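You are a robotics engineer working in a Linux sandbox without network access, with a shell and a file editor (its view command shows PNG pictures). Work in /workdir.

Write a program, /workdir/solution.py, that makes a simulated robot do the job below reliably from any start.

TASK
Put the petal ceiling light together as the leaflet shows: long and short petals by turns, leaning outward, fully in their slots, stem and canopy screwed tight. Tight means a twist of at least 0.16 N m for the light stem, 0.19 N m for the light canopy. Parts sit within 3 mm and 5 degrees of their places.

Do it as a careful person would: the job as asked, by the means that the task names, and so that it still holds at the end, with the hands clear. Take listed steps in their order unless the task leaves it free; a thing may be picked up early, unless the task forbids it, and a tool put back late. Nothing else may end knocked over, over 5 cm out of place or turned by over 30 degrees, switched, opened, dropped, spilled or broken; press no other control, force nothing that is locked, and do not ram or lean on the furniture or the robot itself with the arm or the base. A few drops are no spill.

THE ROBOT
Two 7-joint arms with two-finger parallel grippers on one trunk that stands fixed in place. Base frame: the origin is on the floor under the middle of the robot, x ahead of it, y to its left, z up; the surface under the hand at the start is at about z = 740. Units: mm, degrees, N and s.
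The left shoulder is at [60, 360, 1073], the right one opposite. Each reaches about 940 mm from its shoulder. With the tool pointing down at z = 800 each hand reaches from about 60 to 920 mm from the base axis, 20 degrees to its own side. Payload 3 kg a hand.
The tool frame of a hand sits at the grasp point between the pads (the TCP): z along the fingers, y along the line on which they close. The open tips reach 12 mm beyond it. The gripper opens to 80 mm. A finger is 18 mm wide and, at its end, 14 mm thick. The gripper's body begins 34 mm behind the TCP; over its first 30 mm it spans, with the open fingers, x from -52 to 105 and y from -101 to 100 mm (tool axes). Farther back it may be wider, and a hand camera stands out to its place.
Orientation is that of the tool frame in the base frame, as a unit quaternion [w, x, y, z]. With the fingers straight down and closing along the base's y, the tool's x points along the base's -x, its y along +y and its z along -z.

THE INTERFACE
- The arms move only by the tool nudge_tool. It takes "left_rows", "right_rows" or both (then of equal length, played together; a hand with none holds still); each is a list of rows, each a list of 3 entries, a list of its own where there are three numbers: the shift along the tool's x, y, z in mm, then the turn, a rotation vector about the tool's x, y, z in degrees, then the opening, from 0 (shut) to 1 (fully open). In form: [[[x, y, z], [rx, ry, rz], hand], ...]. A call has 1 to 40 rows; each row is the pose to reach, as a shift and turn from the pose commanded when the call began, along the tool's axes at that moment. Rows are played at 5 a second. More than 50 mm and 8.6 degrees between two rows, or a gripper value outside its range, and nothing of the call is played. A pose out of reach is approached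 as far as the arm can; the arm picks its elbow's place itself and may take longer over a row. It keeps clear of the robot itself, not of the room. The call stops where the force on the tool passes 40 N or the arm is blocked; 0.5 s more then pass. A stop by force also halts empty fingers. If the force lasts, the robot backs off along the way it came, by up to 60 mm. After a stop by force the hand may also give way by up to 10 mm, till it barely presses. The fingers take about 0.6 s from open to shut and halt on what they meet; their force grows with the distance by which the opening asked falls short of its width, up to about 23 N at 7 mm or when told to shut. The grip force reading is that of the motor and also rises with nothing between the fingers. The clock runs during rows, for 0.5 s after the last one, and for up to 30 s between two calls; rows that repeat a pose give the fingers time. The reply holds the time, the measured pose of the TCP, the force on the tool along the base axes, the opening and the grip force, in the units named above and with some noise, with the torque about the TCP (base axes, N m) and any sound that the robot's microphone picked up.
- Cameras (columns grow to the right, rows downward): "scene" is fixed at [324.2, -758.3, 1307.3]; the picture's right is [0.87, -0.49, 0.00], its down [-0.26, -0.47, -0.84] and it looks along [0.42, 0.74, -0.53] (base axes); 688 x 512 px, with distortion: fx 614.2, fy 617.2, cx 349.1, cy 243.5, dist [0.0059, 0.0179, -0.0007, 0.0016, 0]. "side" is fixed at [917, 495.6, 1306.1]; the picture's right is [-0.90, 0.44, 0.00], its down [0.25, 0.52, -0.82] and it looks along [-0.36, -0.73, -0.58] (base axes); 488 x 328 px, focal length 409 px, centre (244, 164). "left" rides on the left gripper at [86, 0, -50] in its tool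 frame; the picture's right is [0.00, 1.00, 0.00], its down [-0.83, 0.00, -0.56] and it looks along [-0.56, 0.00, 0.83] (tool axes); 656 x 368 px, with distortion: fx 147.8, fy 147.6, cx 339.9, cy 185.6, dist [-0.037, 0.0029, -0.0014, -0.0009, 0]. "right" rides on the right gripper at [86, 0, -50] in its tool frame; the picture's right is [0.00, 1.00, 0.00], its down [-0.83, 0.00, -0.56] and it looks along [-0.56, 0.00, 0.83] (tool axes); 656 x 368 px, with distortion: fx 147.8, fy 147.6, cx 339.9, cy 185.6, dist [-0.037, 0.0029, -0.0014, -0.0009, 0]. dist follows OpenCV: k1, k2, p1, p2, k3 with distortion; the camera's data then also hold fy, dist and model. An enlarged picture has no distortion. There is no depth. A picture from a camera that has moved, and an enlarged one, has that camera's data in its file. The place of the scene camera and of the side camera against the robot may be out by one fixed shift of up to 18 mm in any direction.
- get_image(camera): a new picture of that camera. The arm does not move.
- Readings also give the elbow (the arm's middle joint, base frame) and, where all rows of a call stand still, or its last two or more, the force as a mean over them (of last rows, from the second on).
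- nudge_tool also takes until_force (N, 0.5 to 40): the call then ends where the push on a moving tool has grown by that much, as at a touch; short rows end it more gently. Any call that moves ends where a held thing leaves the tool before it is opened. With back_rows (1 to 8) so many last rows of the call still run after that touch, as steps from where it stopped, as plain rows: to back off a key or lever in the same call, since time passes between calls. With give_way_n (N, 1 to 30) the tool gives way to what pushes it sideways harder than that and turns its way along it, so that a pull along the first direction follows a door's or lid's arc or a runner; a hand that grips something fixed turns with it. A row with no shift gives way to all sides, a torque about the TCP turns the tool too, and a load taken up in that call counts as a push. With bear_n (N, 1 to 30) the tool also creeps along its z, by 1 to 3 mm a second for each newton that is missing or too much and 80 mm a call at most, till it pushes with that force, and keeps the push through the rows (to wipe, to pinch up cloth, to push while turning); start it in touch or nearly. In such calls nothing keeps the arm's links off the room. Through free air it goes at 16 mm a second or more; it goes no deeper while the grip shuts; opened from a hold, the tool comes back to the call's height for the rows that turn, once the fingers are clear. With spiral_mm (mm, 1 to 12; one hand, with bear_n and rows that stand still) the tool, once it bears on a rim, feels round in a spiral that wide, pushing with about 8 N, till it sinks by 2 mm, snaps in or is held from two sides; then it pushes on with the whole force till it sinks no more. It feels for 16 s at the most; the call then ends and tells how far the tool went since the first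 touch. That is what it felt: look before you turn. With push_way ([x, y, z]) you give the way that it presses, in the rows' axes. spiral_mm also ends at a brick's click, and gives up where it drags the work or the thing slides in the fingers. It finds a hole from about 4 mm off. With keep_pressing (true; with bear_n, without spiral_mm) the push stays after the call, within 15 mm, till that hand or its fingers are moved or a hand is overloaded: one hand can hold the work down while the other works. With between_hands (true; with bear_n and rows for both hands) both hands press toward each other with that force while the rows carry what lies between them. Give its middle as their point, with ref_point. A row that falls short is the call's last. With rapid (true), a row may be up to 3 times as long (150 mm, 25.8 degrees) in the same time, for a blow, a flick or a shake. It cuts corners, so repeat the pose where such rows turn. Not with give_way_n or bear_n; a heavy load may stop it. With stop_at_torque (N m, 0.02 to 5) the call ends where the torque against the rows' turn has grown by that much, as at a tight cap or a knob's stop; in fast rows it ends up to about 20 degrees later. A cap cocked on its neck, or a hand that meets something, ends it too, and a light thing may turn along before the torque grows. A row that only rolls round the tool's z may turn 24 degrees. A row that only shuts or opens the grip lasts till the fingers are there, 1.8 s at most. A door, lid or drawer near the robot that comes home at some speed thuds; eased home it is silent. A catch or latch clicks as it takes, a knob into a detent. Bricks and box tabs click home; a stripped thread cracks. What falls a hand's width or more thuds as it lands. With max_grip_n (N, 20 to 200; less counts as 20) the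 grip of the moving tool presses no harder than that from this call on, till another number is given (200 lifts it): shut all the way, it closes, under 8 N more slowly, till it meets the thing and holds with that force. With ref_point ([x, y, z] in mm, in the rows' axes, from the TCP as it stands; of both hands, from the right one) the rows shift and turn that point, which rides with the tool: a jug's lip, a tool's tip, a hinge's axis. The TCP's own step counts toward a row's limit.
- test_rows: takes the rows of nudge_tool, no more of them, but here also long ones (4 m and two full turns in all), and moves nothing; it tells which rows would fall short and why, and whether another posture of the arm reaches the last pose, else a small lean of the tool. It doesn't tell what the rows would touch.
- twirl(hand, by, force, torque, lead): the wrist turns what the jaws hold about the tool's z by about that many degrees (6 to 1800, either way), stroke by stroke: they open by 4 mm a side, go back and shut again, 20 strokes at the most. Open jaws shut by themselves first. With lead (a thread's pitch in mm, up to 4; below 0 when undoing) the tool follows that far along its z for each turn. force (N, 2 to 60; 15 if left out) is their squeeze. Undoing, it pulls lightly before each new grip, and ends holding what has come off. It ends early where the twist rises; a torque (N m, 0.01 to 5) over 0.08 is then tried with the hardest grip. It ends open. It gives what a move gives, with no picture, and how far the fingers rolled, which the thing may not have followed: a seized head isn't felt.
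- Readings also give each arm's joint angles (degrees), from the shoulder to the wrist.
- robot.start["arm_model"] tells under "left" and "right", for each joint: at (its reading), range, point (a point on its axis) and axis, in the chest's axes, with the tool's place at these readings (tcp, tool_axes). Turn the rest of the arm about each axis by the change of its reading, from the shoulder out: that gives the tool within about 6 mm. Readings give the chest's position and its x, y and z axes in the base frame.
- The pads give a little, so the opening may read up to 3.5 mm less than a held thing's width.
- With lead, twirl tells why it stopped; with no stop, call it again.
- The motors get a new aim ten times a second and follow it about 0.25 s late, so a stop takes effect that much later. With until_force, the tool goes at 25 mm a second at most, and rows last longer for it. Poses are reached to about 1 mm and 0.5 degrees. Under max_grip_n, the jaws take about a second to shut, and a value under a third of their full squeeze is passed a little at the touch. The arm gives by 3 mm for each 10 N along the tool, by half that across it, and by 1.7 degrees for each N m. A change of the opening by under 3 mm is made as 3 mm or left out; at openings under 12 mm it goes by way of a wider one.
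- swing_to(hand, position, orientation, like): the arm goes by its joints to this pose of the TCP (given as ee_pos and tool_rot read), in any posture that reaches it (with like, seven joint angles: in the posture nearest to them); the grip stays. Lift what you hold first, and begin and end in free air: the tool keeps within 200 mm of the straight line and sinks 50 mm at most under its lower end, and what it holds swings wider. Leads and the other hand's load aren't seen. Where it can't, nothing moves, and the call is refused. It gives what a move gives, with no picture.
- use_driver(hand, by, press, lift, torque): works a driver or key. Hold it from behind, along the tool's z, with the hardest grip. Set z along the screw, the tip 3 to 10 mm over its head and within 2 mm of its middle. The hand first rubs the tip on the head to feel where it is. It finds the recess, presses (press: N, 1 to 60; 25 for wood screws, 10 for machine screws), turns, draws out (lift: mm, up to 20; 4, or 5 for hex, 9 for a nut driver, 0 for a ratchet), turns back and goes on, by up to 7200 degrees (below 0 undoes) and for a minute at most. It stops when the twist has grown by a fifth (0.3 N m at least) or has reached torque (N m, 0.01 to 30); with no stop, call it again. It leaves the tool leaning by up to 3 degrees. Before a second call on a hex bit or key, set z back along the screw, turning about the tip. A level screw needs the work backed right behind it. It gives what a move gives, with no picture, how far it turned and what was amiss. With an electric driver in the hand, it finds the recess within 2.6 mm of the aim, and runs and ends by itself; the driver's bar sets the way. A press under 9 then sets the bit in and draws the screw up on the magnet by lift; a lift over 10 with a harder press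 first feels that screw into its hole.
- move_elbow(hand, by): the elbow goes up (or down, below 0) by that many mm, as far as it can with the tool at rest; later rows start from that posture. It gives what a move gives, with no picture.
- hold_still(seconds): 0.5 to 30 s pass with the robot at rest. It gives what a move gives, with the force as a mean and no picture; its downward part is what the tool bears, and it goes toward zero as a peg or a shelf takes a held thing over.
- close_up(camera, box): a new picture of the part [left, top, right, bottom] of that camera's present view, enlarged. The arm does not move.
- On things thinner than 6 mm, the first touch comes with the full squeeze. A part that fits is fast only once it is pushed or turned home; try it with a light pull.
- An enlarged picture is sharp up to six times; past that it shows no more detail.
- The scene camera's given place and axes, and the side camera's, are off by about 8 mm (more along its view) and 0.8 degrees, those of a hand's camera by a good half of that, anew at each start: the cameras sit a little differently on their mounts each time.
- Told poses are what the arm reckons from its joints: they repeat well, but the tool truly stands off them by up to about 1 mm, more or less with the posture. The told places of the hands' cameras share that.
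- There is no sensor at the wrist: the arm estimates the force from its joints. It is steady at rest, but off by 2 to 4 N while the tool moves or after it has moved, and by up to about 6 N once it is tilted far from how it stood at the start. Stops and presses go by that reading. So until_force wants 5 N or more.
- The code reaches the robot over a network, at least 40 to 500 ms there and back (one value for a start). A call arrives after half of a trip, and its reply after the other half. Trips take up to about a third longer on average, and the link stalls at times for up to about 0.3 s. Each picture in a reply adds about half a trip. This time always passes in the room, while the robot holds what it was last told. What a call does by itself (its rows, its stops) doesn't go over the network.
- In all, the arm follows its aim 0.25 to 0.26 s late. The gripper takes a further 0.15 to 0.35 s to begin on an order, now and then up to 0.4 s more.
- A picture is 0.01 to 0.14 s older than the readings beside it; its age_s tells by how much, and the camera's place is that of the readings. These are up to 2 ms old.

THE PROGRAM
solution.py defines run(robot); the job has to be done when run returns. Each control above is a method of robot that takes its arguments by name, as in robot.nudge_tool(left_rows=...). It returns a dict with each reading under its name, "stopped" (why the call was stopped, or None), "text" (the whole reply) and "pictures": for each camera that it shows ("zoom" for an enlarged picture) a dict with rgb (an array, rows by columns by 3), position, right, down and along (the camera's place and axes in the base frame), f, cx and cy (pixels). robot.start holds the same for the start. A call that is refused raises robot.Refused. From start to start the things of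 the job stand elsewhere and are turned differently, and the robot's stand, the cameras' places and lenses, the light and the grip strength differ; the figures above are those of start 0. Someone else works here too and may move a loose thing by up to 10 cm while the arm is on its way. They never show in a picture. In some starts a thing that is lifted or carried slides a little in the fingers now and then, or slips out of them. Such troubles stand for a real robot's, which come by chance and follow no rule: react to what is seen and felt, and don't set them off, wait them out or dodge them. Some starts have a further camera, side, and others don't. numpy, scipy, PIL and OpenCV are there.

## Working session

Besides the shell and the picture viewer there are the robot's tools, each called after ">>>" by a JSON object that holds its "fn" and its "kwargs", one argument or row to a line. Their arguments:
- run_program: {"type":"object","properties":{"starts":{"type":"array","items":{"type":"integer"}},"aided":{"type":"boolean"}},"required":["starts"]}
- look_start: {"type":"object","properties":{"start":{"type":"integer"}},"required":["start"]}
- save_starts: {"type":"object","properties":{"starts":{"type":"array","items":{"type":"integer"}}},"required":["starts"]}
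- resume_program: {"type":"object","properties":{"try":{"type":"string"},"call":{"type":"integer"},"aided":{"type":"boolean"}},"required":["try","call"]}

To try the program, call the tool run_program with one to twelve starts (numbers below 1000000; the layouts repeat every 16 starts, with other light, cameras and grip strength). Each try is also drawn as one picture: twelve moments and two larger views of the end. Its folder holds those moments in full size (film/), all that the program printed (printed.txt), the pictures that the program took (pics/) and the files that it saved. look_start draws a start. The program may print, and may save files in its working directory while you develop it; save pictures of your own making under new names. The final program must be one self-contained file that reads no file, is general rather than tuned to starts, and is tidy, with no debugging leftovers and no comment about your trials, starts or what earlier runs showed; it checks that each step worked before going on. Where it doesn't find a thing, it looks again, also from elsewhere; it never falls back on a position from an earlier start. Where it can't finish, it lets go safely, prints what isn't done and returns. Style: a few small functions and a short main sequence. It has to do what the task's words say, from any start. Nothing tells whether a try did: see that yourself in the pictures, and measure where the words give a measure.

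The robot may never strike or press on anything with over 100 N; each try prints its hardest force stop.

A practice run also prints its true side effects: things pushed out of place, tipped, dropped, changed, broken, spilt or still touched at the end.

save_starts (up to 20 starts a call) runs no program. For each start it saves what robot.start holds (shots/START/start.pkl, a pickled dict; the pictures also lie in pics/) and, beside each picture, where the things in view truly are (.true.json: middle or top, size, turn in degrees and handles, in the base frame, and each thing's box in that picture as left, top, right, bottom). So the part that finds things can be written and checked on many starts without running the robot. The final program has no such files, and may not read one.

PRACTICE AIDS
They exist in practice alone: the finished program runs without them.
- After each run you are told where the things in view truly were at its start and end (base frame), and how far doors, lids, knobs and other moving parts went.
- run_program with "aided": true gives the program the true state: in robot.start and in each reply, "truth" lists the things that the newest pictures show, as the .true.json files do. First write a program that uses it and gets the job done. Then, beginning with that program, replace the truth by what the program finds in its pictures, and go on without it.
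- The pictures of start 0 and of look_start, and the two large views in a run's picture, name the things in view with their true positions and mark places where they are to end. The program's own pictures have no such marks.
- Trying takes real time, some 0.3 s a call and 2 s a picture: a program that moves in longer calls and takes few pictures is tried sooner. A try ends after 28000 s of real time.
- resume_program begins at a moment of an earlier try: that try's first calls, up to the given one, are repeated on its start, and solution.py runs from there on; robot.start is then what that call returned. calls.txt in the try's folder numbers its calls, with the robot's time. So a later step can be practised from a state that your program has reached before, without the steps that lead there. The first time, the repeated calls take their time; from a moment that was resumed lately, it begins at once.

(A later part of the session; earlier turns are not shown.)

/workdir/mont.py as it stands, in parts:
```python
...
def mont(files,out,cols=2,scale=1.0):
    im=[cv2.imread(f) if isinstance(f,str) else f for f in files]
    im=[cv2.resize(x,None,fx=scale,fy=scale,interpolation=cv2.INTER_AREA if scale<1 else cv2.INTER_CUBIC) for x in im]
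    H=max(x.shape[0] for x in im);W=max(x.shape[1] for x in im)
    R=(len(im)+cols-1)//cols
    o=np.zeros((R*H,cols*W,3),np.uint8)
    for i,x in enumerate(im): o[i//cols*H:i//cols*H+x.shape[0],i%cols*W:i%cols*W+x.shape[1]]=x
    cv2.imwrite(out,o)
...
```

>>> {"fn": "run_program", "kwargs": {
  "starts": [16,17,18,19,20,21,22,23],
  "aided": true
}}

```text
start 16: the program ran to its end; ended at 89 s after 58 calls; force stops 0; side effects: none; picture: runs/004_start16/film.png
truly, at the start (base frame, mm): ceiling light hub middle [644.0, -115.0, 772.0], turned 76.0 degrees; long brass petal middle [551.0, -275.0, 746.0], turned -162.0 degrees; long brass petal middle [579.0, -434.0, 813.0], turned -83.0 degrees; long brass petal middle [721.0, -270.0, 746.0], turned 125.0 degrees; long brass petal middle [702.0, -419.0, 813.0], turned -83.0 degrees; long brass petal middle [763.0, -412.0, 813.0], turned -83.0 degrees; short copper petal middle [798.0, 116.0, 751.0], turned 39.0 degrees; short copper petal middle [747.0, 22.0, 797.0], turned 90.0 degrees; short copper petal middle [702.0, 172.0, 746.0], turned -155.0 degrees; short copper petal middle [655.0, 120.0, 746.0], turned 151.0 degrees; short copper petal middle [503.0, -10.0, 746.0], turned -78.0 degrees; opal light ring middle [482.0, -194.0, 755.0], turned 76.0 degrees; light stem middle [790.0, -180.0, 817.0], turned 90.0 degrees; light canopy middle [790.0, -260.0, 766.0], turned 90.0 degrees; miniature lamp middle [635.0, 175.0, 757.0], turned -94.0 degrees; miniature plant middle [700.0, 200.0, 764.0], turned -89.0 degrees
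truly, at the end (base frame, mm): ceiling light hub middle [644.0, -115.0, 772.0], turned 76.0 degrees; long brass petal middle [551.0, -275.0, 746.0], turned -162.0 degrees; long brass petal middle [579.0, -434.0, 813.0], turned -83.0 degrees; long brass petal middle [721.0, -270.0, 746.0], turned 125.0 degrees; long brass petal middle [702.0, -419.0, 813.0], turned -83.0 degrees; long brass petal middle [763.0, -412.0, 813.0], turned -83.0 degrees; short copper petal middle [798.0, 116.0, 751.0], turned 39.0 degrees; short copper petal middle [747.0, 22.0, 797.0], turned 90.0 degrees; short copper petal middle [702.0, 172.0, 746.0], turned -155.0 degrees; short copper petal middle [655.0, 120.0, 746.0], turned 151.0 degrees; short copper petal middle [503.0, -10.0, 746.0], turned -78.0 degrees; opal light ring middle [482.0, -194.0, 755.0], turned 76.0 degrees; light stem middle [790.0, -180.0, 817.0], turned 90.0 degrees; light canopy middle [790.0, -260.0, 766.0], turned 90.0 degrees; miniature orange cushion middle [555.0, 350.0, 753.0], turned -92.0 degrees; room model base middle [620.0, 550.0, 757.0], turned -90.0 degrees

start 17: the program ran to its end; ended at 90 s after 58 calls; force stops 0; side effects: none; picture: runs/004_start17/film.png
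truly, at the start (base frame, mm): ceiling light hub middle [597.0, -24.0, 772.0], turned -98.0 degrees; long brass petal middle [519.0, -331.0, 746.0], turned 97.0 degrees; long brass petal middle [674.0, -198.0, 767.0], turned -171.0 degrees; long brass petal middle [735.0, -292.0, 813.0], turned -90.0 degrees; long brass petal middle [797.0, -292.0, 813.0], turned -90.0 degrees; long brass petal middle [782.0, -442.0, 746.0], turned 56.0 degrees; short copper petal middle [803.0, 180.0, 797.0], turned 98.0 degrees; short copper petal middle [742.0, 171.0, 797.0], turned 98.0 degrees; short copper petal middle [681.0, 162.0, 797.0], turned 98.0 degrees; short copper petal middle [740.0, 42.0, 748.0], turned 120.0 degrees; short copper petal middle [552.0, 163.0, 773.0], turned -54.0 degrees; opal light ring middle [733.0, -103.0, 755.0], turned -4.0 degrees; light stem middle [840.0, -80.0, 817.0], turned 90.0 degrees; light canopy middle [840.0, -160.0, 766.0], turned 90.0 degrees; brass petal block middle [735.0, -284.0, 751.0], turned -90.0 degrees; copper petal block middle [680.0, 164.0, 751.0], turned 98.0 degrees
truly, at the end (base frame, mm): ceiling light hub middle [597.0, -24.0, 772.0], turned -98.0 degrees; long brass petal middle [519.0, -331.0, 746.0], turned 97.0 degrees; long brass petal middle [674.0, -198.0, 767.0], turned -171.0 degrees; long brass petal middle [735.0, -292.0, 813.0], turned -90.0 degrees; long brass petal middle [797.0, -292.0, 813.0], turned -90.0 degrees; long brass petal middle [782.0, -442.0, 746.0], turned 56.0 degrees; short copper petal middle [803.0, 180.0, 797.0], turned 98.0 degrees; short copper petal middle [742.0, 171.0, 797.0], turned 98.0 degrees; short copper petal middle [681.0, 162.0, 797.0], turned 98.0 degrees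; short copper petal middle [740.0, 42.0, 748.0], turned 120.0 degrees; short copper petal middle [552.0, 163.0, 773.0], turned -54.0 degrees; opal light ring middle [733.0, -103.0, 755.0], turned -4.0 degrees; light stem middle [840.0, -80.0, 817.0], turned 90.0 degrees; light canopy middle [840.0, -160.0, 766.0], turned 90.0 degrees; miniature orange cushion middle [605.0, 450.0, 753.0], turned -92.0 degrees; miniature yellow cushion middle [615.0, 375.0, 753.0], turned -91.0 degrees

start 18: the program ran to its end; ended at 90 s after 58 calls; force stops 0; side effects: none; picture: runs/004_start18/film.png
truly, at the start (base frame, mm): ceiling light hub middle [590.0, -123.0, 772.0], turned 21.0 degrees; long brass petal middle [460.0, -277.0, 756.0], turned 115.0 degrees; long brass petal middle [599.0, -461.0, 748.0], turned -135.0 degrees; long brass petal middle [706.0, -303.0, 746.0], turned -172.0 degrees; long brass petal middle [775.0, -396.0, 813.0], turned -85.0 degrees; long brass petal middle [837.0, -390.0, 813.0], turned -85.0 degrees; short copper petal middle [779.0, 24.0, 797.0], turned 85.0 degrees; short copper petal middle [690.0, -103.0, 746.0], turned -67.0 degrees; short copper petal middle [656.0, 35.0, 797.0], turned 85.0 degrees; short copper petal middle [594.0, 40.0, 797.0], turned 85.0 degrees; short copper petal middle [478.0, 72.0, 746.0], turned -106.0 degrees; opal light ring middle [833.0, -111.0, 763.0], turned 92.0 degrees; light stem middle [836.0, -191.0, 817.0], turned 92.0 degrees; light canopy middle [840.0, -258.0, 766.0], turned -156.0 degrees; miniature lamp middle [685.0, 175.0, 757.0], turned -94.0 degrees; miniature yellow cushion middle [615.0, 275.0, 753.0], turned -91.0 degrees
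truly, at the end (base frame, mm): ceiling light hub middle [590.0, -123.0, 772.0], turned 21.0 degrees; long brass petal middle [460.0, -277.0, 756.0], turned 115.0 degrees; long brass petal middle [599.0, -461.0, 748.0], turned -135.0 degrees; long brass petal middle [706.0, -303.0, 746.0], turned -172.0 degrees; long brass petal middle [775.0, -396.0, 813.0], turned -85.0 degrees; long brass petal middle [837.0, -390.0, 813.0], turned -85.0 degrees; short copper petal middle [779.0, 24.0, 797.0], turned 85.0 degrees; short copper petal middle [690.0, -103.0, 746.0], turned -67.0 degrees; short copper petal middle [656.0, 35.0, 797.0], turned 85.0 degrees; short copper petal middle [594.0, 40.0, 797.0], turned 85.0 degrees; short copper petal middle [478.0, 72.0, 746.0], turned -106.0 degrees; opal light ring middle [833.0, -111.0, 763.0], turned 92.0 degrees; light stem middle [836.0, -191.0, 817.0], turned 92.0 degrees; light canopy middle [840.0, -258.0, 766.0], turned -156.0 degrees; miniature orange cushion middle [605.0, 350.0, 753.0], turned -92.0 degrees

start 19: the program ran to its end; ended at 97 s after 58 calls; force stops 0; side effects: none; picture: runs/004_start19/film.png
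truly, at the start (base frame, mm): ceiling light hub middle [688.0, -16.0, 772.0], turned -91.0 degrees; long brass petal middle [548.0, -193.0, 746.0], turned 83.0 degrees; long brass petal middle [668.0, -166.0, 746.0], turned 10.0 degrees; long brass petal middle [711.0, -274.0, 813.0], turned -88.0 degrees; long brass petal middle [773.0, -271.0, 813.0], turned -88.0 degrees; long brass petal middle [835.0, -269.0, 813.0], turned -88.0 degrees; short copper petal middle [807.0, 230.0, 773.0], turned -120.0 degrees; short copper petal middle [735.0, 75.0, 748.0], turned -36.0 degrees; short copper petal middle [717.0, 216.0, 797.0], turned 84.0 degrees; short copper petal middle [655.0, 222.0, 797.0], turned 84.0 degrees; short copper petal middle [591.0, 283.0, 751.0], turned 52.0 degrees; opal light ring middle [575.0, 44.0, 755.0], turned 65.0 degrees; light stem middle [840.0, -30.0, 817.0], turned 90.0 degrees; light canopy middle [821.0, -122.0, 766.0], turned -135.0 degrees; miniature lamp middle [685.0, 325.0, 757.0], turned -94.0 degrees; brass petal block middle [711.0, -266.0, 751.0], turned -88.0 degrees
truly, at the end (base frame, mm): ceiling light hub middle [688.0, -16.0, 772.0], turned -91.0 degrees; long brass petal middle [548.0, -193.0, 746.0], turned 83.0 degrees; long brass petal middle [668.0, -166.0, 746.0], turned 10.0 degrees; long brass petal middle [711.0, -274.0, 813.0], turned -88.0 degrees; long brass petal middle [773.0, -271.0, 813.0], turned -88.0 degrees; long brass petal middle [835.0, -269.0, 813.0], turned -88.0 degrees; short copper petal middle [807.0, 230.0, 773.0], turned -120.0 degrees; short copper petal middle [735.0, 75.0, 748.0], turned -36.0 degrees; short copper petal middle [717.0, 216.0, 797.0], turned 84.0 degrees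; short copper petal middle [655.0, 222.0, 797.0], turned 84.0 degrees; short copper petal middle [591.0, 283.0, 751.0], turned 52.0 degrees; opal light ring middle [575.0, 44.0, 755.0], turned 65.0 degrees; light stem middle [840.0, -30.0, 817.0], turned 90.0 degrees; light canopy middle [821.0, -122.0, 766.0], turned -135.0 degrees; miniature orange cushion middle [605.0, 500.0, 753.0], turned -92.0 degrees; miniature yellow cushion middle [615.0, 425.0, 753.0], turned -91.0 degrees

start 20: the program ran to its end; ended at 78 s after 58 calls; force stops 0; side effects: none; picture: runs/004_start20/film.png
truly, at the start (base frame, mm): ceiling light hub middle [516.0, -128.0, 772.0], turned 106.0 degrees; long brass petal middle [384.0, -315.0, 746.0], turned -52.0 degrees; long brass petal middle [623.0, -392.0, 813.0], turned -90.0 degrees; long brass petal middle [669.0, -240.0, 756.0], turned 100.0 degrees; long brass petal middle [747.0, -392.0, 813.0], turned -90.0 degrees; long brass petal middle [809.0, -392.0, 813.0], turned -90.0 degrees; short copper petal middle [833.0, 104.0, 748.0], turned 109.0 degrees; short copper petal middle [661.0, -80.0, 746.0], turned -12.0 degrees; short copper petal middle [685.0, 22.0, 797.0], turned 90.0 degrees; short copper petal middle [623.0, 22.0, 797.0], turned 90.0 degrees; short copper petal middle [398.0, 52.0, 746.0], turned -83.0 degrees; opal light ring middle [671.0, -133.0, 755.0], turned -17.0 degrees; light stem middle [795.0, -163.0, 817.0], turned 90.0 degrees; light canopy middle [795.0, -243.0, 766.0], turned 90.0 degrees; miniature plant middle [705.0, 165.0, 764.0], turned -83.0 degrees; miniature lamp middle [635.0, 175.0, 757.0], turned -94.0 degrees
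truly, at the end (base frame, mm): ceiling light hub middle [516.0, -128.0, 772.0], turned 106.0 degrees; long brass petal middle [384.0, -315.0, 746.0], turned -52.0 degrees; long brass petal middle [623.0, -392.0, 813.0], turned -90.0 degrees; long brass petal middle [669.0, -240.0, 756.0], turned 100.0 degrees; long brass petal middle [747.0, -392.0, 813.0], turned -90.0 degrees; long brass petal middle [809.0, -392.0, 813.0], turned -90.0 degrees; short copper petal middle [833.0, 104.0, 748.0], turned 109.0 degrees; short copper petal middle [661.0, -80.0, 746.0], turned -12.0 degrees; short copper petal middle [685.0, 22.0, 797.0], turned 90.0 degrees; short copper petal middle [623.0, 22.0, 797.0], turned 90.0 degrees; short copper petal middle [398.0, 52.0, 746.0], turned -83.0 degrees; opal light ring middle [671.0, -133.0, 755.0], turned -17.0 degrees; light stem middle [795.0, -163.0, 817.0], turned 90.0 degrees; light canopy middle [795.0, -243.0, 766.0], turned 90.0 degrees; miniature orange cushion middle [555.0, 350.0, 753.0], turned -92.0 degrees; room model base middle [620.0, 550.0, 757.0], turned -90.0 degrees

start 21: the program ran to its end; ended at 73 s after 58 calls; force stops 0; side effects: none; picture: runs/004_start21/film.png
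truly, at the start (base frame, mm): ceiling light hub middle [669.0, -119.0, 772.0], turned -101.0 degrees; long brass petal middle [480.0, -263.0, 751.0], turned 99.0 degrees; long brass petal middle [563.0, -327.0, 753.0], turned -149.0 degrees; long brass petal middle [676.0, -289.0, 813.0], turned -95.0 degrees; long brass petal middle [738.0, -295.0, 813.0], turned -95.0 degrees; long brass petal middle [799.0, -301.0, 813.0], turned -95.0 degrees; short copper petal middle [882.0, 159.0, 748.0], turned 96.0 degrees; short copper petal middle [747.0, 122.0, 797.0], turned 90.0 degrees; short copper petal middle [685.0, 122.0, 797.0], turned 90.0 degrees; short copper petal middle [606.0, 238.0, 746.0], turned -158.0 degrees; short copper petal middle [458.0, 115.0, 746.0], turned -169.0 degrees; opal light ring middle [484.0, -60.0, 755.0], turned -134.0 degrees; light stem middle [790.0, -80.0, 817.0], turned 90.0 degrees; light canopy middle [780.0, -146.0, 766.0], turned -11.0 degrees; miniature lamp middle [635.0, 275.0, 757.0], turned -94.0 degrees; copper petal block middle [685.0, 125.0, 751.0], turned 90.0 degrees
truly, at the end (base frame, mm): ceiling light hub middle [669.0, -119.0, 772.0], turned -101.0 degrees; long brass petal middle [480.0, -263.0, 751.0], turned 99.0 degrees; long brass petal middle [563.0, -327.0, 753.0], turned -149.0 degrees; long brass petal middle [676.0, -289.0, 813.0], turned -95.0 degrees; long brass petal middle [738.0, -295.0, 813.0], turned -95.0 degrees; long brass petal middle [799.0, -301.0, 813.0], turned -95.0 degrees; short copper petal middle [882.0, 159.0, 748.0], turned 96.0 degrees; short copper petal middle [747.0, 122.0, 797.0], turned 90.0 degrees; short copper petal middle [685.0, 122.0, 797.0], turned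 90.0 degrees; short copper petal middle [606.0, 238.0, 746.0], turned -158.0 degrees; short copper petal middle [458.0, 115.0, 746.0], turned -169.0 degrees; opal light ring middle [484.0, -60.0, 755.0], turned -134.0 degrees; light stem middle [790.0, -80.0, 817.0], turned 90.0 degrees; light canopy middle [780.0, -146.0, 766.0], turned -11.0 degrees; miniature orange cushion middle [555.0, 450.0, 753.0], turned -92.0 degrees; miniature yellow cushion middle [565.0, 375.0, 753.0], turned -91.0 degrees

start 22: the program ran to its end; ended at 75 s after 58 calls; force stops 0; side effects: none; picture: runs/004_start22/film.png
truly, at the start (base frame, mm): ceiling light hub middle [361.0, -302.0, 772.0], turned -71.0 degrees; long brass petal middle [472.0, -326.0, 753.0], turned -107.0 degrees; long brass petal middle [515.0, -267.0, 813.0], turned -75.0 degrees; long brass petal middle [575.0, -251.0, 813.0], turned -75.0 degrees; long brass petal middle [635.0, -432.0, 746.0], turned -50.0 degrees; long brass petal middle [695.0, -220.0, 813.0], turned -75.0 degrees; short copper petal middle [735.0, 119.0, 797.0], turned 93.0 degrees; short copper petal middle [673.0, 115.0, 797.0], turned 93.0 degrees; short copper petal middle [611.0, 111.0, 797.0], turned 93.0 degrees; short copper petal middle [549.0, 107.0, 797.0], turned 93.0 degrees; short copper petal middle [547.0, -38.0, 746.0], turned -24.0 degrees; opal light ring middle [690.0, -15.0, 755.0], turned 144.0 degrees; light stem middle [785.0, -102.0, 817.0], turned 91.0 degrees; light canopy middle [797.0, -175.0, 766.0], turned -175.0 degrees; copper petal block middle [611.0, 114.0, 751.0], turned 93.0 degrees; brass petal block middle [573.0, -243.0, 751.0], turned -75.0 degrees
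truly, at the end (base frame, mm): ceiling light hub middle [361.0, -302.0, 772.0], turned -71.0 degrees; long brass petal middle [472.0, -326.0, 753.0], turned -107.0 degrees; long brass petal middle [515.0, -267.0, 813.0], turned -75.0 degrees; long brass petal middle [575.0, -251.0, 813.0], turned -75.0 degrees; long brass petal middle [635.0, -432.0, 746.0], turned -50.0 degrees; long brass petal middle [695.0, -220.0, 813.0], turned -75.0 degrees; short copper petal middle [735.0, 119.0, 797.0], turned 93.0 degrees; short copper petal middle [673.0, 115.0, 797.0], turned 93.0 degrees; short copper petal middle [611.0, 111.0, 797.0], turned 93.0 degrees; short copper petal middle [549.0, 107.0, 797.0], turned 93.0 degrees; short copper petal middle [547.0, -38.0, 746.0], turned -24.0 degrees; opal light ring middle [690.0, -15.0, 755.0], turned 144.0 degrees; light stem middle [785.0, -102.0, 817.0], turned 91.0 degrees; light canopy middle [797.0, -175.0, 766.0], turned -175.0 degrees; brass petal block middle [573.0, -243.0, 751.0], turned -75.0 degrees
short right [107.8 -29.1  -4.1] 0]] 
short left [  0.3   1.1 -89.9] 0]] 
short left [-342.3  741.6 -125.6] 0]]

start 23: the program ran to its end; ended at 75 s after 58 calls; force stops 0; side effects: none; picture: runs/004_start23/film.png
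truly, at the start (base frame, mm): ceiling light hub middle [589.0, 22.0, 772.0], turned -85.0 degrees; long brass petal middle [492.0, -227.0, 748.0], turned -114.0 degrees; long brass petal middle [550.0, -121.0, 748.0], turned 69.0 degrees; long brass petal middle [719.0, -70.0, 748.0], turned 170.0 degrees; long brass petal middle [747.0, -192.0, 813.0], turned -90.0 degrees; long brass petal middle [809.0, -192.0, 813.0], turned -90.0 degrees; short copper petal middle [864.0, 275.0, 747.0], turned 82.0 degrees; short copper petal middle [722.0, 302.0, 748.0], turned 14.0 degrees; short copper petal middle [621.0, 131.0, 746.0], turned 0.0 degrees; short copper petal middle [579.0, 223.0, 773.0], turned 87.0 degrees; short copper petal middle [419.0, 266.0, 746.0], turned -103.0 degrees; opal light ring middle [728.0, 79.0, 755.0], turned 171.0 degrees; light stem middle [790.0, 20.0, 817.0], turned 90.0 degrees; light canopy middle [790.0, -60.0, 766.0], turned 90.0 degrees; miniature lamp middle [635.0, 375.0, 757.0], turned -94.0 degrees; miniature plant middle [705.0, 365.0, 764.0], turned -83.0 degrees
truly, at the end (base frame, mm): ceiling light hub middle [589.0, 22.0, 772.0], turned -85.0 degrees; long brass petal middle [492.0, -227.0, 748.0], turned -114.0 degrees; long brass petal middle [550.0, -121.0, 748.0], turned 69.0 degrees; long brass petal middle [719.0, -70.0, 748.0], turned 170.0 degrees; long brass petal middle [747.0, -192.0, 813.0], turned -90.0 degrees; long brass petal middle [809.0, -192.0, 813.0], turned -90.0 degrees; short copper petal middle [864.0, 275.0, 747.0], turned 82.0 degrees; short copper petal middle [722.0, 302.0, 748.0], turned 14.0 degrees; short copper petal middle [621.0, 131.0, 746.0], turned 0.0 degrees; short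 copper petal middle [579.0, 223.0, 773.0], turned 87.0 degrees; short copper petal middle [419.0, 266.0, 746.0], turned -103.0 degrees; opal light ring middle [728.0, 79.0, 755.0], turned 171.0 degrees; light stem middle [790.0, 20.0, 817.0], turned 90.0 degrees; light canopy middle [790.0, -60.0, 766.0], turned 90.0 degrees; miniature yellow cushion middle [565.0, 475.0, 753.0], turned -91.0 degrees; miniature orange cushion middle [555.0, 550.0, 753.0], turned -92.0 degrees
short left [-2.4  1.1 -3.8] 0.0, 1.0]]
```

>>> {"fn": "run_program", "kwargs": {
  "starts": [24,25,26,27,28,29,30,31],
  "aided": true
}}

```text
start 24: the program ran to its end; ended at 76 s after 58 calls; force stops 0; side effects: none; picture: runs/005_start24/film.png
truly, at the start (base frame, mm): ceiling light hub middle [578.0, -37.0, 772.0], turned -71.0 degrees; long brass petal middle [595.0, -326.0, 747.0], turned -145.0 degrees; long brass petal middle [570.0, -274.0, 813.0], turned -84.0 degrees; long brass petal middle [631.0, -267.0, 813.0], turned -84.0 degrees; long brass petal middle [799.0, -411.0, 746.0], turned -12.0 degrees; long brass petal middle [755.0, -254.0, 813.0], turned -84.0 degrees; short copper petal middle [809.0, 172.0, 797.0], turned 90.0 degrees; short copper petal middle [675.0, 64.0, 746.0], turned 31.0 degrees; short copper petal middle [685.0, 172.0, 797.0], turned 90.0 degrees; short copper petal middle [623.0, 172.0, 797.0], turned 90.0 degrees; short copper petal middle [453.0, 136.0, 746.0], turned -93.0 degrees; opal light ring middle [696.0, -101.0, 755.0], turned 12.0 degrees; light stem middle [790.0, -30.0, 817.0], turned 90.0 degrees; light canopy middle [790.0, -110.0, 766.0], turned 90.0 degrees; miniature lamp middle [635.0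, 325.0, 757.0], turned -94.0 degrees; miniature plant middle [705.0, 315.0, 764.0], turned -83.0 degrees
truly, at the end (base frame, mm): ceiling light hub middle [578.0, -37.0, 772.0], turned -71.0 degrees; long brass petal middle [595.0, -326.0, 747.0], turned -145.0 degrees; long brass petal middle [570.0, -274.0, 813.0], turned -84.0 degrees; long brass petal middle [631.0, -267.0, 813.0], turned -84.0 degrees; long brass petal middle [799.0, -411.0, 746.0], turned -12.0 degrees; long brass petal middle [755.0, -254.0, 813.0], turned -84.0 degrees; short copper petal middle [809.0, 172.0, 797.0], turned 90.0 degrees; short copper petal middle [675.0, 64.0, 746.0], turned 31.0 degrees; short copper petal middle [685.0, 172.0, 797.0], turned 90.0 degrees; short copper petal middle [623.0, 172.0, 797.0], turned 90.0 degrees; short copper petal middle [453.0, 136.0, 746.0], turned -93.0 degrees; opal light ring middle [696.0, -101.0, 755.0], turned 12.0 degrees; light stem middle [790.0, -30.0, 817.0], turned 90.0 degrees; light canopy middle [790.0, -110.0, 766.0], turned 90.0 degrees; miniature orange cushion middle [555.0, 500.0, 753.0], turned -92.0 degrees; miniature yellow cushion middle [565.0, 425.0, 753.0], turned -91.0 degrees

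start 25: the program ran to its end; ended at 79 s after 58 calls; force stops 0; side effects: none; picture: runs/005_start25/film.png
truly, at the start (base frame, mm): ceiling light hub middle [555.0, -32.0, 772.0], turned 11.0 degrees; long brass petal middle [414.0, -184.0, 746.0], turned 121.0 degrees; long brass petal middle [623.0, -192.0, 813.0], turned -90.0 degrees; long brass petal middle [659.0, -46.0, 748.0], turned -110.0 degrees; long brass petal middle [747.0, -192.0, 813.0], turned -90.0 degrees; long brass petal middle [733.0, -341.0, 746.0], turned -131.0 degrees; short copper petal middle [855.0, 322.0, 746.0], turned 176.0 degrees; short copper petal middle [723.0, 211.0, 797.0], turned 92.0 degrees; short copper petal middle [651.0, 112.0, 746.0], turned -45.0 degrees; short copper petal middle [552.0, 94.0, 746.0], turned -26.0 degrees; short copper petal middle [456.0, 155.0, 746.0], turned -124.0 degrees; opal light ring middle [517.0, 323.0, 755.0], turned 55.0 degrees; light stem middle [790.0, 20.0, 817.0], turned 90.0 degrees; light canopy middle [774.0, -79.0, 766.0], turned 177.0 degrees; copper petal block middle [661.0, 212.0, 751.0], turned 92.0 degrees; miniature lamp middle [635.0, 375.0, 757.0], turned -94.0 degrees
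truly, at the end (base frame, mm): ceiling light hub middle [555.0, -32.0, 772.0], turned 11.0 degrees; long brass petal middle [414.0, -184.0, 746.0], turned 121.0 degrees; long brass petal middle [623.0, -192.0, 813.0], turned -90.0 degrees; long brass petal middle [659.0, -46.0, 748.0], turned -110.0 degrees; long brass petal middle [747.0, -192.0, 813.0], turned -90.0 degrees; long brass petal middle [733.0, -341.0, 746.0], turned -131.0 degrees; short copper petal middle [855.0, 322.0, 746.0], turned 176.0 degrees; short copper petal middle [723.0, 211.0, 797.0], turned 92.0 degrees; short copper petal middle [651.0, 112.0, 746.0], turned -45.0 degrees; short copper petal middle [552.0, 94.0, 746.0], turned -26.0 degrees; short copper petal middle [456.0, 155.0, 746.0], turned -124.0 degrees; opal light ring middle [517.0, 323.0, 755.0], turned 55.0 degrees; light stem middle [790.0, 20.0, 817.0], turned 90.0 degrees; light canopy middle [774.0, -79.0, 766.0], turned 177.0 degrees; miniature yellow cushion middle [565.0, 475.0, 753.0], turned -91.0 degrees; miniature orange cushion middle [555.0, 550.0, 753.0], turned -92.0 degrees

start 26: the program ran to its end; ended at 87 s after 58 calls; force stops 0; side effects: none; picture: runs/005_start26/film.png
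truly, at the start (base frame, mm): ceiling light hub middle [592.0, -42.0, 772.0], turned -127.0 degrees; long brass petal middle [441.0, -98.0, 746.0], turned -101.0 degrees; long brass petal middle [656.0, -281.0, 813.0], turned -91.0 degrees; long brass petal middle [718.0, -282.0, 813.0], turned -91.0 degrees; long brass petal middle [780.0, -283.0, 813.0], turned -91.0 degrees; long brass petal middle [842.0, -285.0, 813.0], turned -91.0 degrees; short copper petal middle [937.0, 260.0, 752.0], turned -159.0 degrees; short copper petal middle [781.0, 211.0, 773.0], turned 73.0 degrees; short copper petal middle [653.0, 140.0, 748.0], turned 171.0 degrees; short copper petal middle [638.0, 220.0, 797.0], turned 91.0 degrees; short copper petal middle [581.0, 122.0, 746.0], turned -134.0 degrees; opal light ring middle [719.0, -72.0, 755.0], turned 148.0 degrees; light stem middle [826.0, -64.0, 817.0], turned 94.0 degrees; light canopy middle [831.0, -144.0, 766.0], turned 94.0 degrees; miniature lamp middle [685.0, 325.0, 757.0], turned -94.0 degrees; copper petal block middle [700.0, 223.0, 751.0], turned 91.0 degrees
truly, at the end (base frame, mm): ceiling light hub middle [592.0, -42.0, 772.0], turned -127.0 degrees; long brass petal middle [441.0, -98.0, 746.0], turned -101.0 degrees; long brass petal middle [656.0, -281.0, 813.0], turned -91.0 degrees; long brass petal middle [718.0, -282.0, 813.0], turned -91.0 degrees; long brass petal middle [780.0, -283.0, 813.0], turned -91.0 degrees; long brass petal middle [842.0, -285.0, 813.0], turned -91.0 degrees; short copper petal middle [937.0, 260.0, 752.0], turned -159.0 degrees; short copper petal middle [781.0, 211.0, 773.0], turned 73.0 degrees; short copper petal middle [653.0, 140.0, 748.0], turned 171.0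 degrees; short copper petal middle [638.0, 220.0, 797.0], turned 91.0 degrees; short copper petal middle [581.0, 122.0, 746.0], turned -134.0 degrees; opal light ring middle [719.0, -72.0, 755.0], turned 148.0 degrees; light stem middle [826.0, -64.0, 817.0], turned 94.0 degrees; light canopy middle [831.0, -144.0, 766.0], turned 94.0 degrees; miniature orange cushion middle [605.0, 500.0, 753.0], turned -92.0 degrees; miniature yellow cushion middle [615.0, 425.0, 753.0], turned -91.0 degrees
short left [-1.9  0.9  3.3] 0.0, 1.0]]

start 27: the program ran to its end; ended at 79 s after 58 calls; force stops 0; side effects: none; picture: runs/005_start27/film.png
truly, at the start (base frame, mm): ceiling light hub middle [537.0, -43.0, 772.0], turned 169.0 degrees; long brass petal middle [407.0, -125.0, 746.0], turned 108.0 degrees; long brass petal middle [623.0, -242.0, 813.0], turned -90.0 degrees; long brass petal middle [685.0, -242.0, 813.0], turned -90.0 degrees; long brass petal middle [747.0, -242.0, 813.0], turned -90.0 degrees; long brass petal middle [809.0, -242.0, 813.0], turned -90.0 degrees; short copper petal middle [816.0, 281.0, 748.0], turned 126.0 degrees; short copper petal middle [747.0, 172.0, 797.0], turned 90.0 degrees; short copper petal middle [700.0, 281.0, 751.0], turned 85.0 degrees; short copper petal middle [583.0, 235.0, 748.0], turned 41.0 degrees; short copper petal middle [440.0, 176.0, 748.0], turned -118.0 degrees; opal light ring middle [651.0, -78.0, 755.0], turned -115.0 degrees; light stem middle [753.0, -25.0, 817.0], turned 93.0 degrees; light canopy middle [757.0, -105.0, 766.0], turned 93.0 degrees; miniature lamp middle [635.0, 325.0, 757.0], turned -94.0 degrees; miniature yellow cushion middle [565.0, 425.0, 753.0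], turned -91.0 degrees
truly, at the end (base frame, mm): ceiling light hub middle [537.0, -43.0, 772.0], turned 169.0 degrees; long brass petal middle [407.0, -125.0, 746.0], turned 108.0 degrees; long brass petal middle [623.0, -242.0, 813.0], turned -90.0 degrees; long brass petal middle [685.0, -242.0, 813.0], turned -90.0 degrees; long brass petal middle [747.0, -242.0, 813.0], turned -90.0 degrees; long brass petal middle [809.0, -242.0, 813.0], turned -90.0 degrees; short copper petal middle [816.0, 281.0, 748.0], turned 126.0 degrees; short copper petal middle [747.0, 172.0, 797.0], turned 90.0 degrees; short copper petal middle [700.0, 281.0, 751.0], turned 85.0 degrees; short copper petal middle [583.0, 235.0, 748.0], turned 41.0 degrees; short copper petal middle [440.0, 176.0, 748.0], turned -118.0 degrees; opal light ring middle [651.0, -78.0, 755.0], turned -115.0 degrees; light stem middle [753.0, -25.0, 817.0], turned 93.0 degrees; light canopy middle [757.0, -105.0, 766.0], turned 93.0 degrees; miniature orange cushion middle [555.0, 500.0, 753.0], turned -92.0 degrees; miniature yellow cushion middle [565.0, 425.0, 753.0], turned -91.0 degrees

start 28: the program ran to its end; ended at 74 s after 58 calls; force stops 0; side effects: none; picture: runs/005_start28/film.png
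truly, at the start (base frame, mm): ceiling light hub middle [672.0, 61.0, 772.0], turned 17.0 degrees; long brass petal middle [547.0, -285.0, 746.0], turned 145.0 degrees; long brass petal middle [619.0, -128.0, 764.0], turned -142.0 degrees; long brass petal middle [654.0, -204.0, 813.0], turned -93.0 degrees; long brass petal middle [716.0, -208.0, 813.0], turned -93.0 degrees; long brass petal middle [778.0, -211.0, 813.0], turned -93.0 degrees; short copper petal middle [846.0, 314.0, 746.0], turned 165.0 degrees; short copper petal middle [746.0, 341.0, 748.0], turned 142.0 degrees; short copper petal middle [691.0, 164.0, 748.0], turned -139.0 degrees; short copper petal middle [451.0, 77.0, 746.0], turned -36.0 degrees; short copper petal middle [519.0, 193.0, 748.0], turned 133.0 degrees; opal light ring middle [790.0, 100.0, 763.0], turned 90.0 degrees; light stem middle [790.0, 20.0, 817.0], turned 90.0 degrees; light canopy middle [790.0, -60.0, 766.0], turned 90.0 degrees; brass petal block middle [655.0, -196.0, 751.0], turned -93.0 degrees; miniature lamp middle [635.0, 375.0, 757.0], turned -94.0 degrees
truly, at the end (base frame, mm): ceiling light hub middle [672.0, 61.0, 772.0], turned 17.0 degrees; long brass petal middle [547.0, -285.0, 746.0], turned 145.0 degrees; long brass petal middle [619.0, -128.0, 764.0], turned -142.0 degrees; long brass petal middle [654.0, -204.0, 813.0], turned -93.0 degrees; long brass petal middle [716.0, -208.0, 813.0], turned -93.0 degrees; long brass petal middle [778.0, -211.0, 813.0], turned -93.0 degrees; short copper petal middle [846.0, 314.0, 746.0], turned 165.0 degrees; short copper petal middle [746.0, 341.0, 748.0], turned 142.0 degrees; short copper petal middle [691.0, 164.0, 748.0], turned -139.0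 degrees; short copper petal middle [451.0, 77.0, 746.0], turned -36.0 degrees; short copper petal middle [519.0, 193.0, 748.0], turned 133.0 degrees; opal light ring middle [790.0, 100.0, 763.0], turned 90.0 degrees; light stem middle [790.0, 20.0, 817.0], turned 90.0 degrees; light canopy middle [790.0, -60.0, 766.0], turned 90.0 degrees; miniature yellow cushion middle [565.0, 475.0, 753.0], turned -91.0 degrees; miniature orange cushion middle [555.0, 550.0, 753.0], turned -92.0 degrees

start 29: the program ran to its end; ended at 72 s after 58 calls; force stops 0; side effects: none; picture: runs/005_start29/film.png
truly, at the start (base frame, mm): ceiling light hub middle [508.0, -98.0, 772.0], turned -177.0 degrees; long brass petal middle [611.0, -507.0, 760.0], turned -41.0 degrees; long brass petal middle [636.0, -199.0, 746.0], turned -146.0 degrees; long brass petal middle [691.0, -392.0, 813.0], turned -68.0 degrees; long brass petal middle [749.0, -369.0, 813.0], turned -68.0 degrees; long brass petal middle [806.0, -346.0, 813.0], turned -68.0 degrees; short copper petal middle [859.0, 72.0, 797.0], turned 90.0 degrees; short copper petal middle [861.0, 175.0, 746.0], turned 64.0 degrees; short copper petal middle [735.0, 72.0, 797.0], turned 90.0 degrees; short copper petal middle [624.0, -20.0, 746.0], turned -30.0 degrees; short copper petal middle [578.0, 72.0, 753.0], turned 147.0 degrees; opal light ring middle [586.0, 186.0, 755.0], turned -58.0 degrees; light stem middle [783.0, -149.0, 817.0], turned 86.0 degrees; light canopy middle [778.0, -229.0, 766.0], turned 86.0 degrees; miniature lamp middle [685.0, 225.0, 757.0], turned -94.0 degrees; miniature yellow cushion middle [615.0, 325.0, 753.0], turned -91.0 degrees
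truly, at the end (base frame, mm): ceiling light hub middle [508.0, -98.0, 772.0], turned -177.0 degrees; long brass petal middle [611.0, -507.0, 760.0], turned -41.0 degrees; long brass petal middle [636.0, -199.0, 746.0], turned -146.0 degrees; long brass petal middle [691.0, -392.0, 813.0], turned -68.0 degrees; long brass petal middle [749.0, -369.0, 813.0], turned -68.0 degrees; long brass petal middle [806.0, -346.0, 813.0], turned -68.0 degrees; short copper petal middle [859.0, 72.0, 797.0], turned 90.0 degrees; short copper petal middle [861.0, 175.0, 746.0], turned 64.0 degrees; short copper petal middle [735.0, 72.0, 797.0], turned 90.0 degrees; short copper petal middle [624.0, -20.0, 746.0], turned -30.0 degrees; short copper petal middle [578.0, 72.0, 753.0], turned 147.0 degrees; opal light ring middle [586.0, 186.0, 755.0], turned -58.0 degrees; light stem middle [783.0, -149.0, 817.0], turned 86.0 degrees; light canopy middle [778.0, -229.0, 766.0], turned 86.0 degrees; miniature orange cushion middle [605.0, 400.0, 753.0], turned -92.0 degrees

start 30: the program ran to its end; ended at 72 s after 58 calls; force stops 0; side effects: none; picture: runs/005_start30/film.png
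truly, at the start (base frame, mm): ceiling light hub middle [568.0, -3.0, 772.0], turned 21.0 degrees; long brass petal middle [451.0, -187.0, 746.0], turned -36.0 degrees; long brass petal middle [673.0, -142.0, 813.0], turned -90.0 degrees; long brass petal middle [778.0, -220.0, 746.0], turned -154.0 degrees; long brass petal middle [797.0, -142.0, 813.0], turned -90.0 degrees; long brass petal middle [859.0, -142.0, 813.0], turned -90.0 degrees; short copper petal middle [814.0, 275.0, 797.0], turned 81.0 degrees; short copper petal middle [753.0, 285.0, 797.0], turned 81.0 degrees; short copper petal middle [733.0, 109.0, 748.0], turned -5.0 degrees; short copper petal middle [662.0, 97.0, 746.0], turned 39.0 degrees; short copper petal middle [560.0, 95.0, 746.0], turned 29.0 degrees; opal light ring middle [734.0, 24.0, 755.0], turned 64.0 degrees; light stem middle [840.0, 70.0, 817.0], turned 90.0 degrees; light canopy middle [840.0, -10.0, 766.0], turned 90.0 degrees; copper petal block middle [692.0, 297.0, 751.0], turned 81.0 degrees; miniature lamp middle [685.0, 425.0, 757.0], turned -94.0 degrees
truly, at the end (base frame, mm): ceiling light hub middle [568.0, -3.0, 772.0], turned 21.0 degrees; long brass petal middle [451.0, -187.0, 746.0], turned -36.0 degrees; long brass petal middle [673.0, -142.0, 813.0], turned -90.0 degrees; long brass petal middle [778.0, -220.0, 746.0], turned -154.0 degrees; long brass petal middle [797.0, -142.0, 813.0], turned -90.0 degrees; long brass petal middle [859.0, -142.0, 813.0], turned -90.0 degrees; short copper petal middle [814.0, 275.0, 797.0], turned 81.0 degrees; short copper petal middle [753.0, 285.0, 797.0], turned 81.0 degrees; short copper petal middle [733.0, 109.0, 748.0], turned -5.0 degrees; short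 copper petal middle [662.0, 97.0, 746.0], turned 39.0 degrees; short copper petal middle [560.0, 95.0, 746.0], turned 29.0 degrees; opal light ring middle [734.0, 24.0, 755.0], turned 64.0 degrees; light stem middle [840.0, 70.0, 817.0], turned 90.0 degrees; light canopy middle [840.0, -10.0, 766.0], turned 90.0 degrees; miniature yellow cushion middle [615.0, 525.0, 753.0], turned -91.0 degrees; miniature orange cushion middle [605.0, 600.0, 753.0], turned -92.0 degrees

start 31: the program ran to its end; ended at 85 s after 58 calls; force stops 0; side effects: none; picture: runs/005_start31/film.png
truly, at the start (base frame, mm): ceiling light hub middle [677.0, 34.0, 772.0], turned 15.0 degrees; long brass petal middle [515.0, -334.0, 748.0], turned -141.0 degrees; long brass petal middle [521.0, -268.0, 813.0], turned -82.0 degrees; long brass petal middle [518.0, -206.0, 753.0], turned 64.0 degrees; long brass petal middle [644.0, -252.0, 813.0], turned -82.0 degrees; long brass petal middle [705.0, -243.0, 813.0], turned -82.0 degrees; short copper petal middle [809.0, 172.0, 797.0], turned 90.0 degrees; short copper petal middle [747.0, 172.0, 797.0], turned 90.0 degrees; short copper petal middle [685.0, 172.0, 797.0], turned 90.0 degrees; short copper petal middle [623.0, 172.0, 797.0], turned 90.0 degrees; short copper petal middle [450.0, 12.0, 746.0], turned -119.0 degrees; opal light ring middle [538.0, 286.0, 755.0], turned -135.0 degrees; light stem middle [791.0, -30.0, 817.0], turned 89.0 degrees; light canopy middle [766.0, -100.0, 766.0], turned -125.0 degrees; brass petal block middle [581.0, -252.0, 751.0], turned -82.0 degrees; miniature lamp middle [635.0, 325.0, 757.0], turned -94.0 degrees
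truly, at the end (base frame, mm): ceiling light hub middle [677.0, 34.0, 772.0], turned 15.0 degrees; long brass petal middle [515.0, -334.0, 748.0], turned -141.0 degrees; long brass petal middle [521.0, -268.0, 813.0], turned -82.0 degrees; long brass petal middle [518.0, -206.0, 753.0], turned 64.0 degrees; long brass petal middle [644.0, -252.0, 813.0], turned -82.0 degrees; long brass petal middle [705.0, -243.0, 813.0], turned -82.0 degrees; short copper petal middle [809.0, 172.0, 797.0], turned 90.0 degrees; short copper petal middle [747.0, 172.0, 797.0], turned 90.0 degrees; short copper petal middle [685.0, 172.0, 797.0], turned 90.0 degrees; short copper petal middle [623.0, 172.0, 797.0], turned 90.0 degrees; short copper petal middle [450.0, 12.0, 746.0], turned -119.0 degrees; opal light ring middle [538.0, 286.0, 755.0], turned -135.0 degrees; light stem middle [791.0, -30.0, 817.0], turned 89.0 degrees; light canopy middle [766.0, -100.0, 766.0], turned -125.0 degrees; miniature orange cushion middle [555.0, 500.0, 753.0], turned -92.0 degrees; miniature yellow cushion middle [565.0, 425.0, 753.0], turned -91.0 degrees
```

```bash
cd /workdir; mkdir -p data; for d in runs/00[45]_start*; do cp $d/log.pkl data/s${d##*start}.pkl; done; ls data; df -h /workdir | tail -1; python3 -c "
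import pickle;from mont import mont
L=pickle.load(open('data/s26.pkl','rb'))
V=[p for p in L[:-1] if p['tag']=='survey']; print([p['f'] for p in V])
mont([p['rgb'][...,::-1] for p in V[6:]],'v/a.png',3,0.95)
"
```

```text
s16.pkl
s17.pkl
s18.pkl
s19.pkl
s20.pkl
s21.pkl
s22.pkl
s23.pkl
s24.pkl
s25.pkl
s26.pkl
s27.pkl
s28.pkl
s29.pkl
s30.pkl
s31.pkl
/dev/vda        252G  2.4G   79G   3% /
[265.3, 265.3, 264.1, 264.1, 265.3, 265.3, 265.3, 265.3, 264.1, 265.3, 265.3, 264.1, 264.1, 265.3, 265.3, 265.3, 265.3, 264.1]
```

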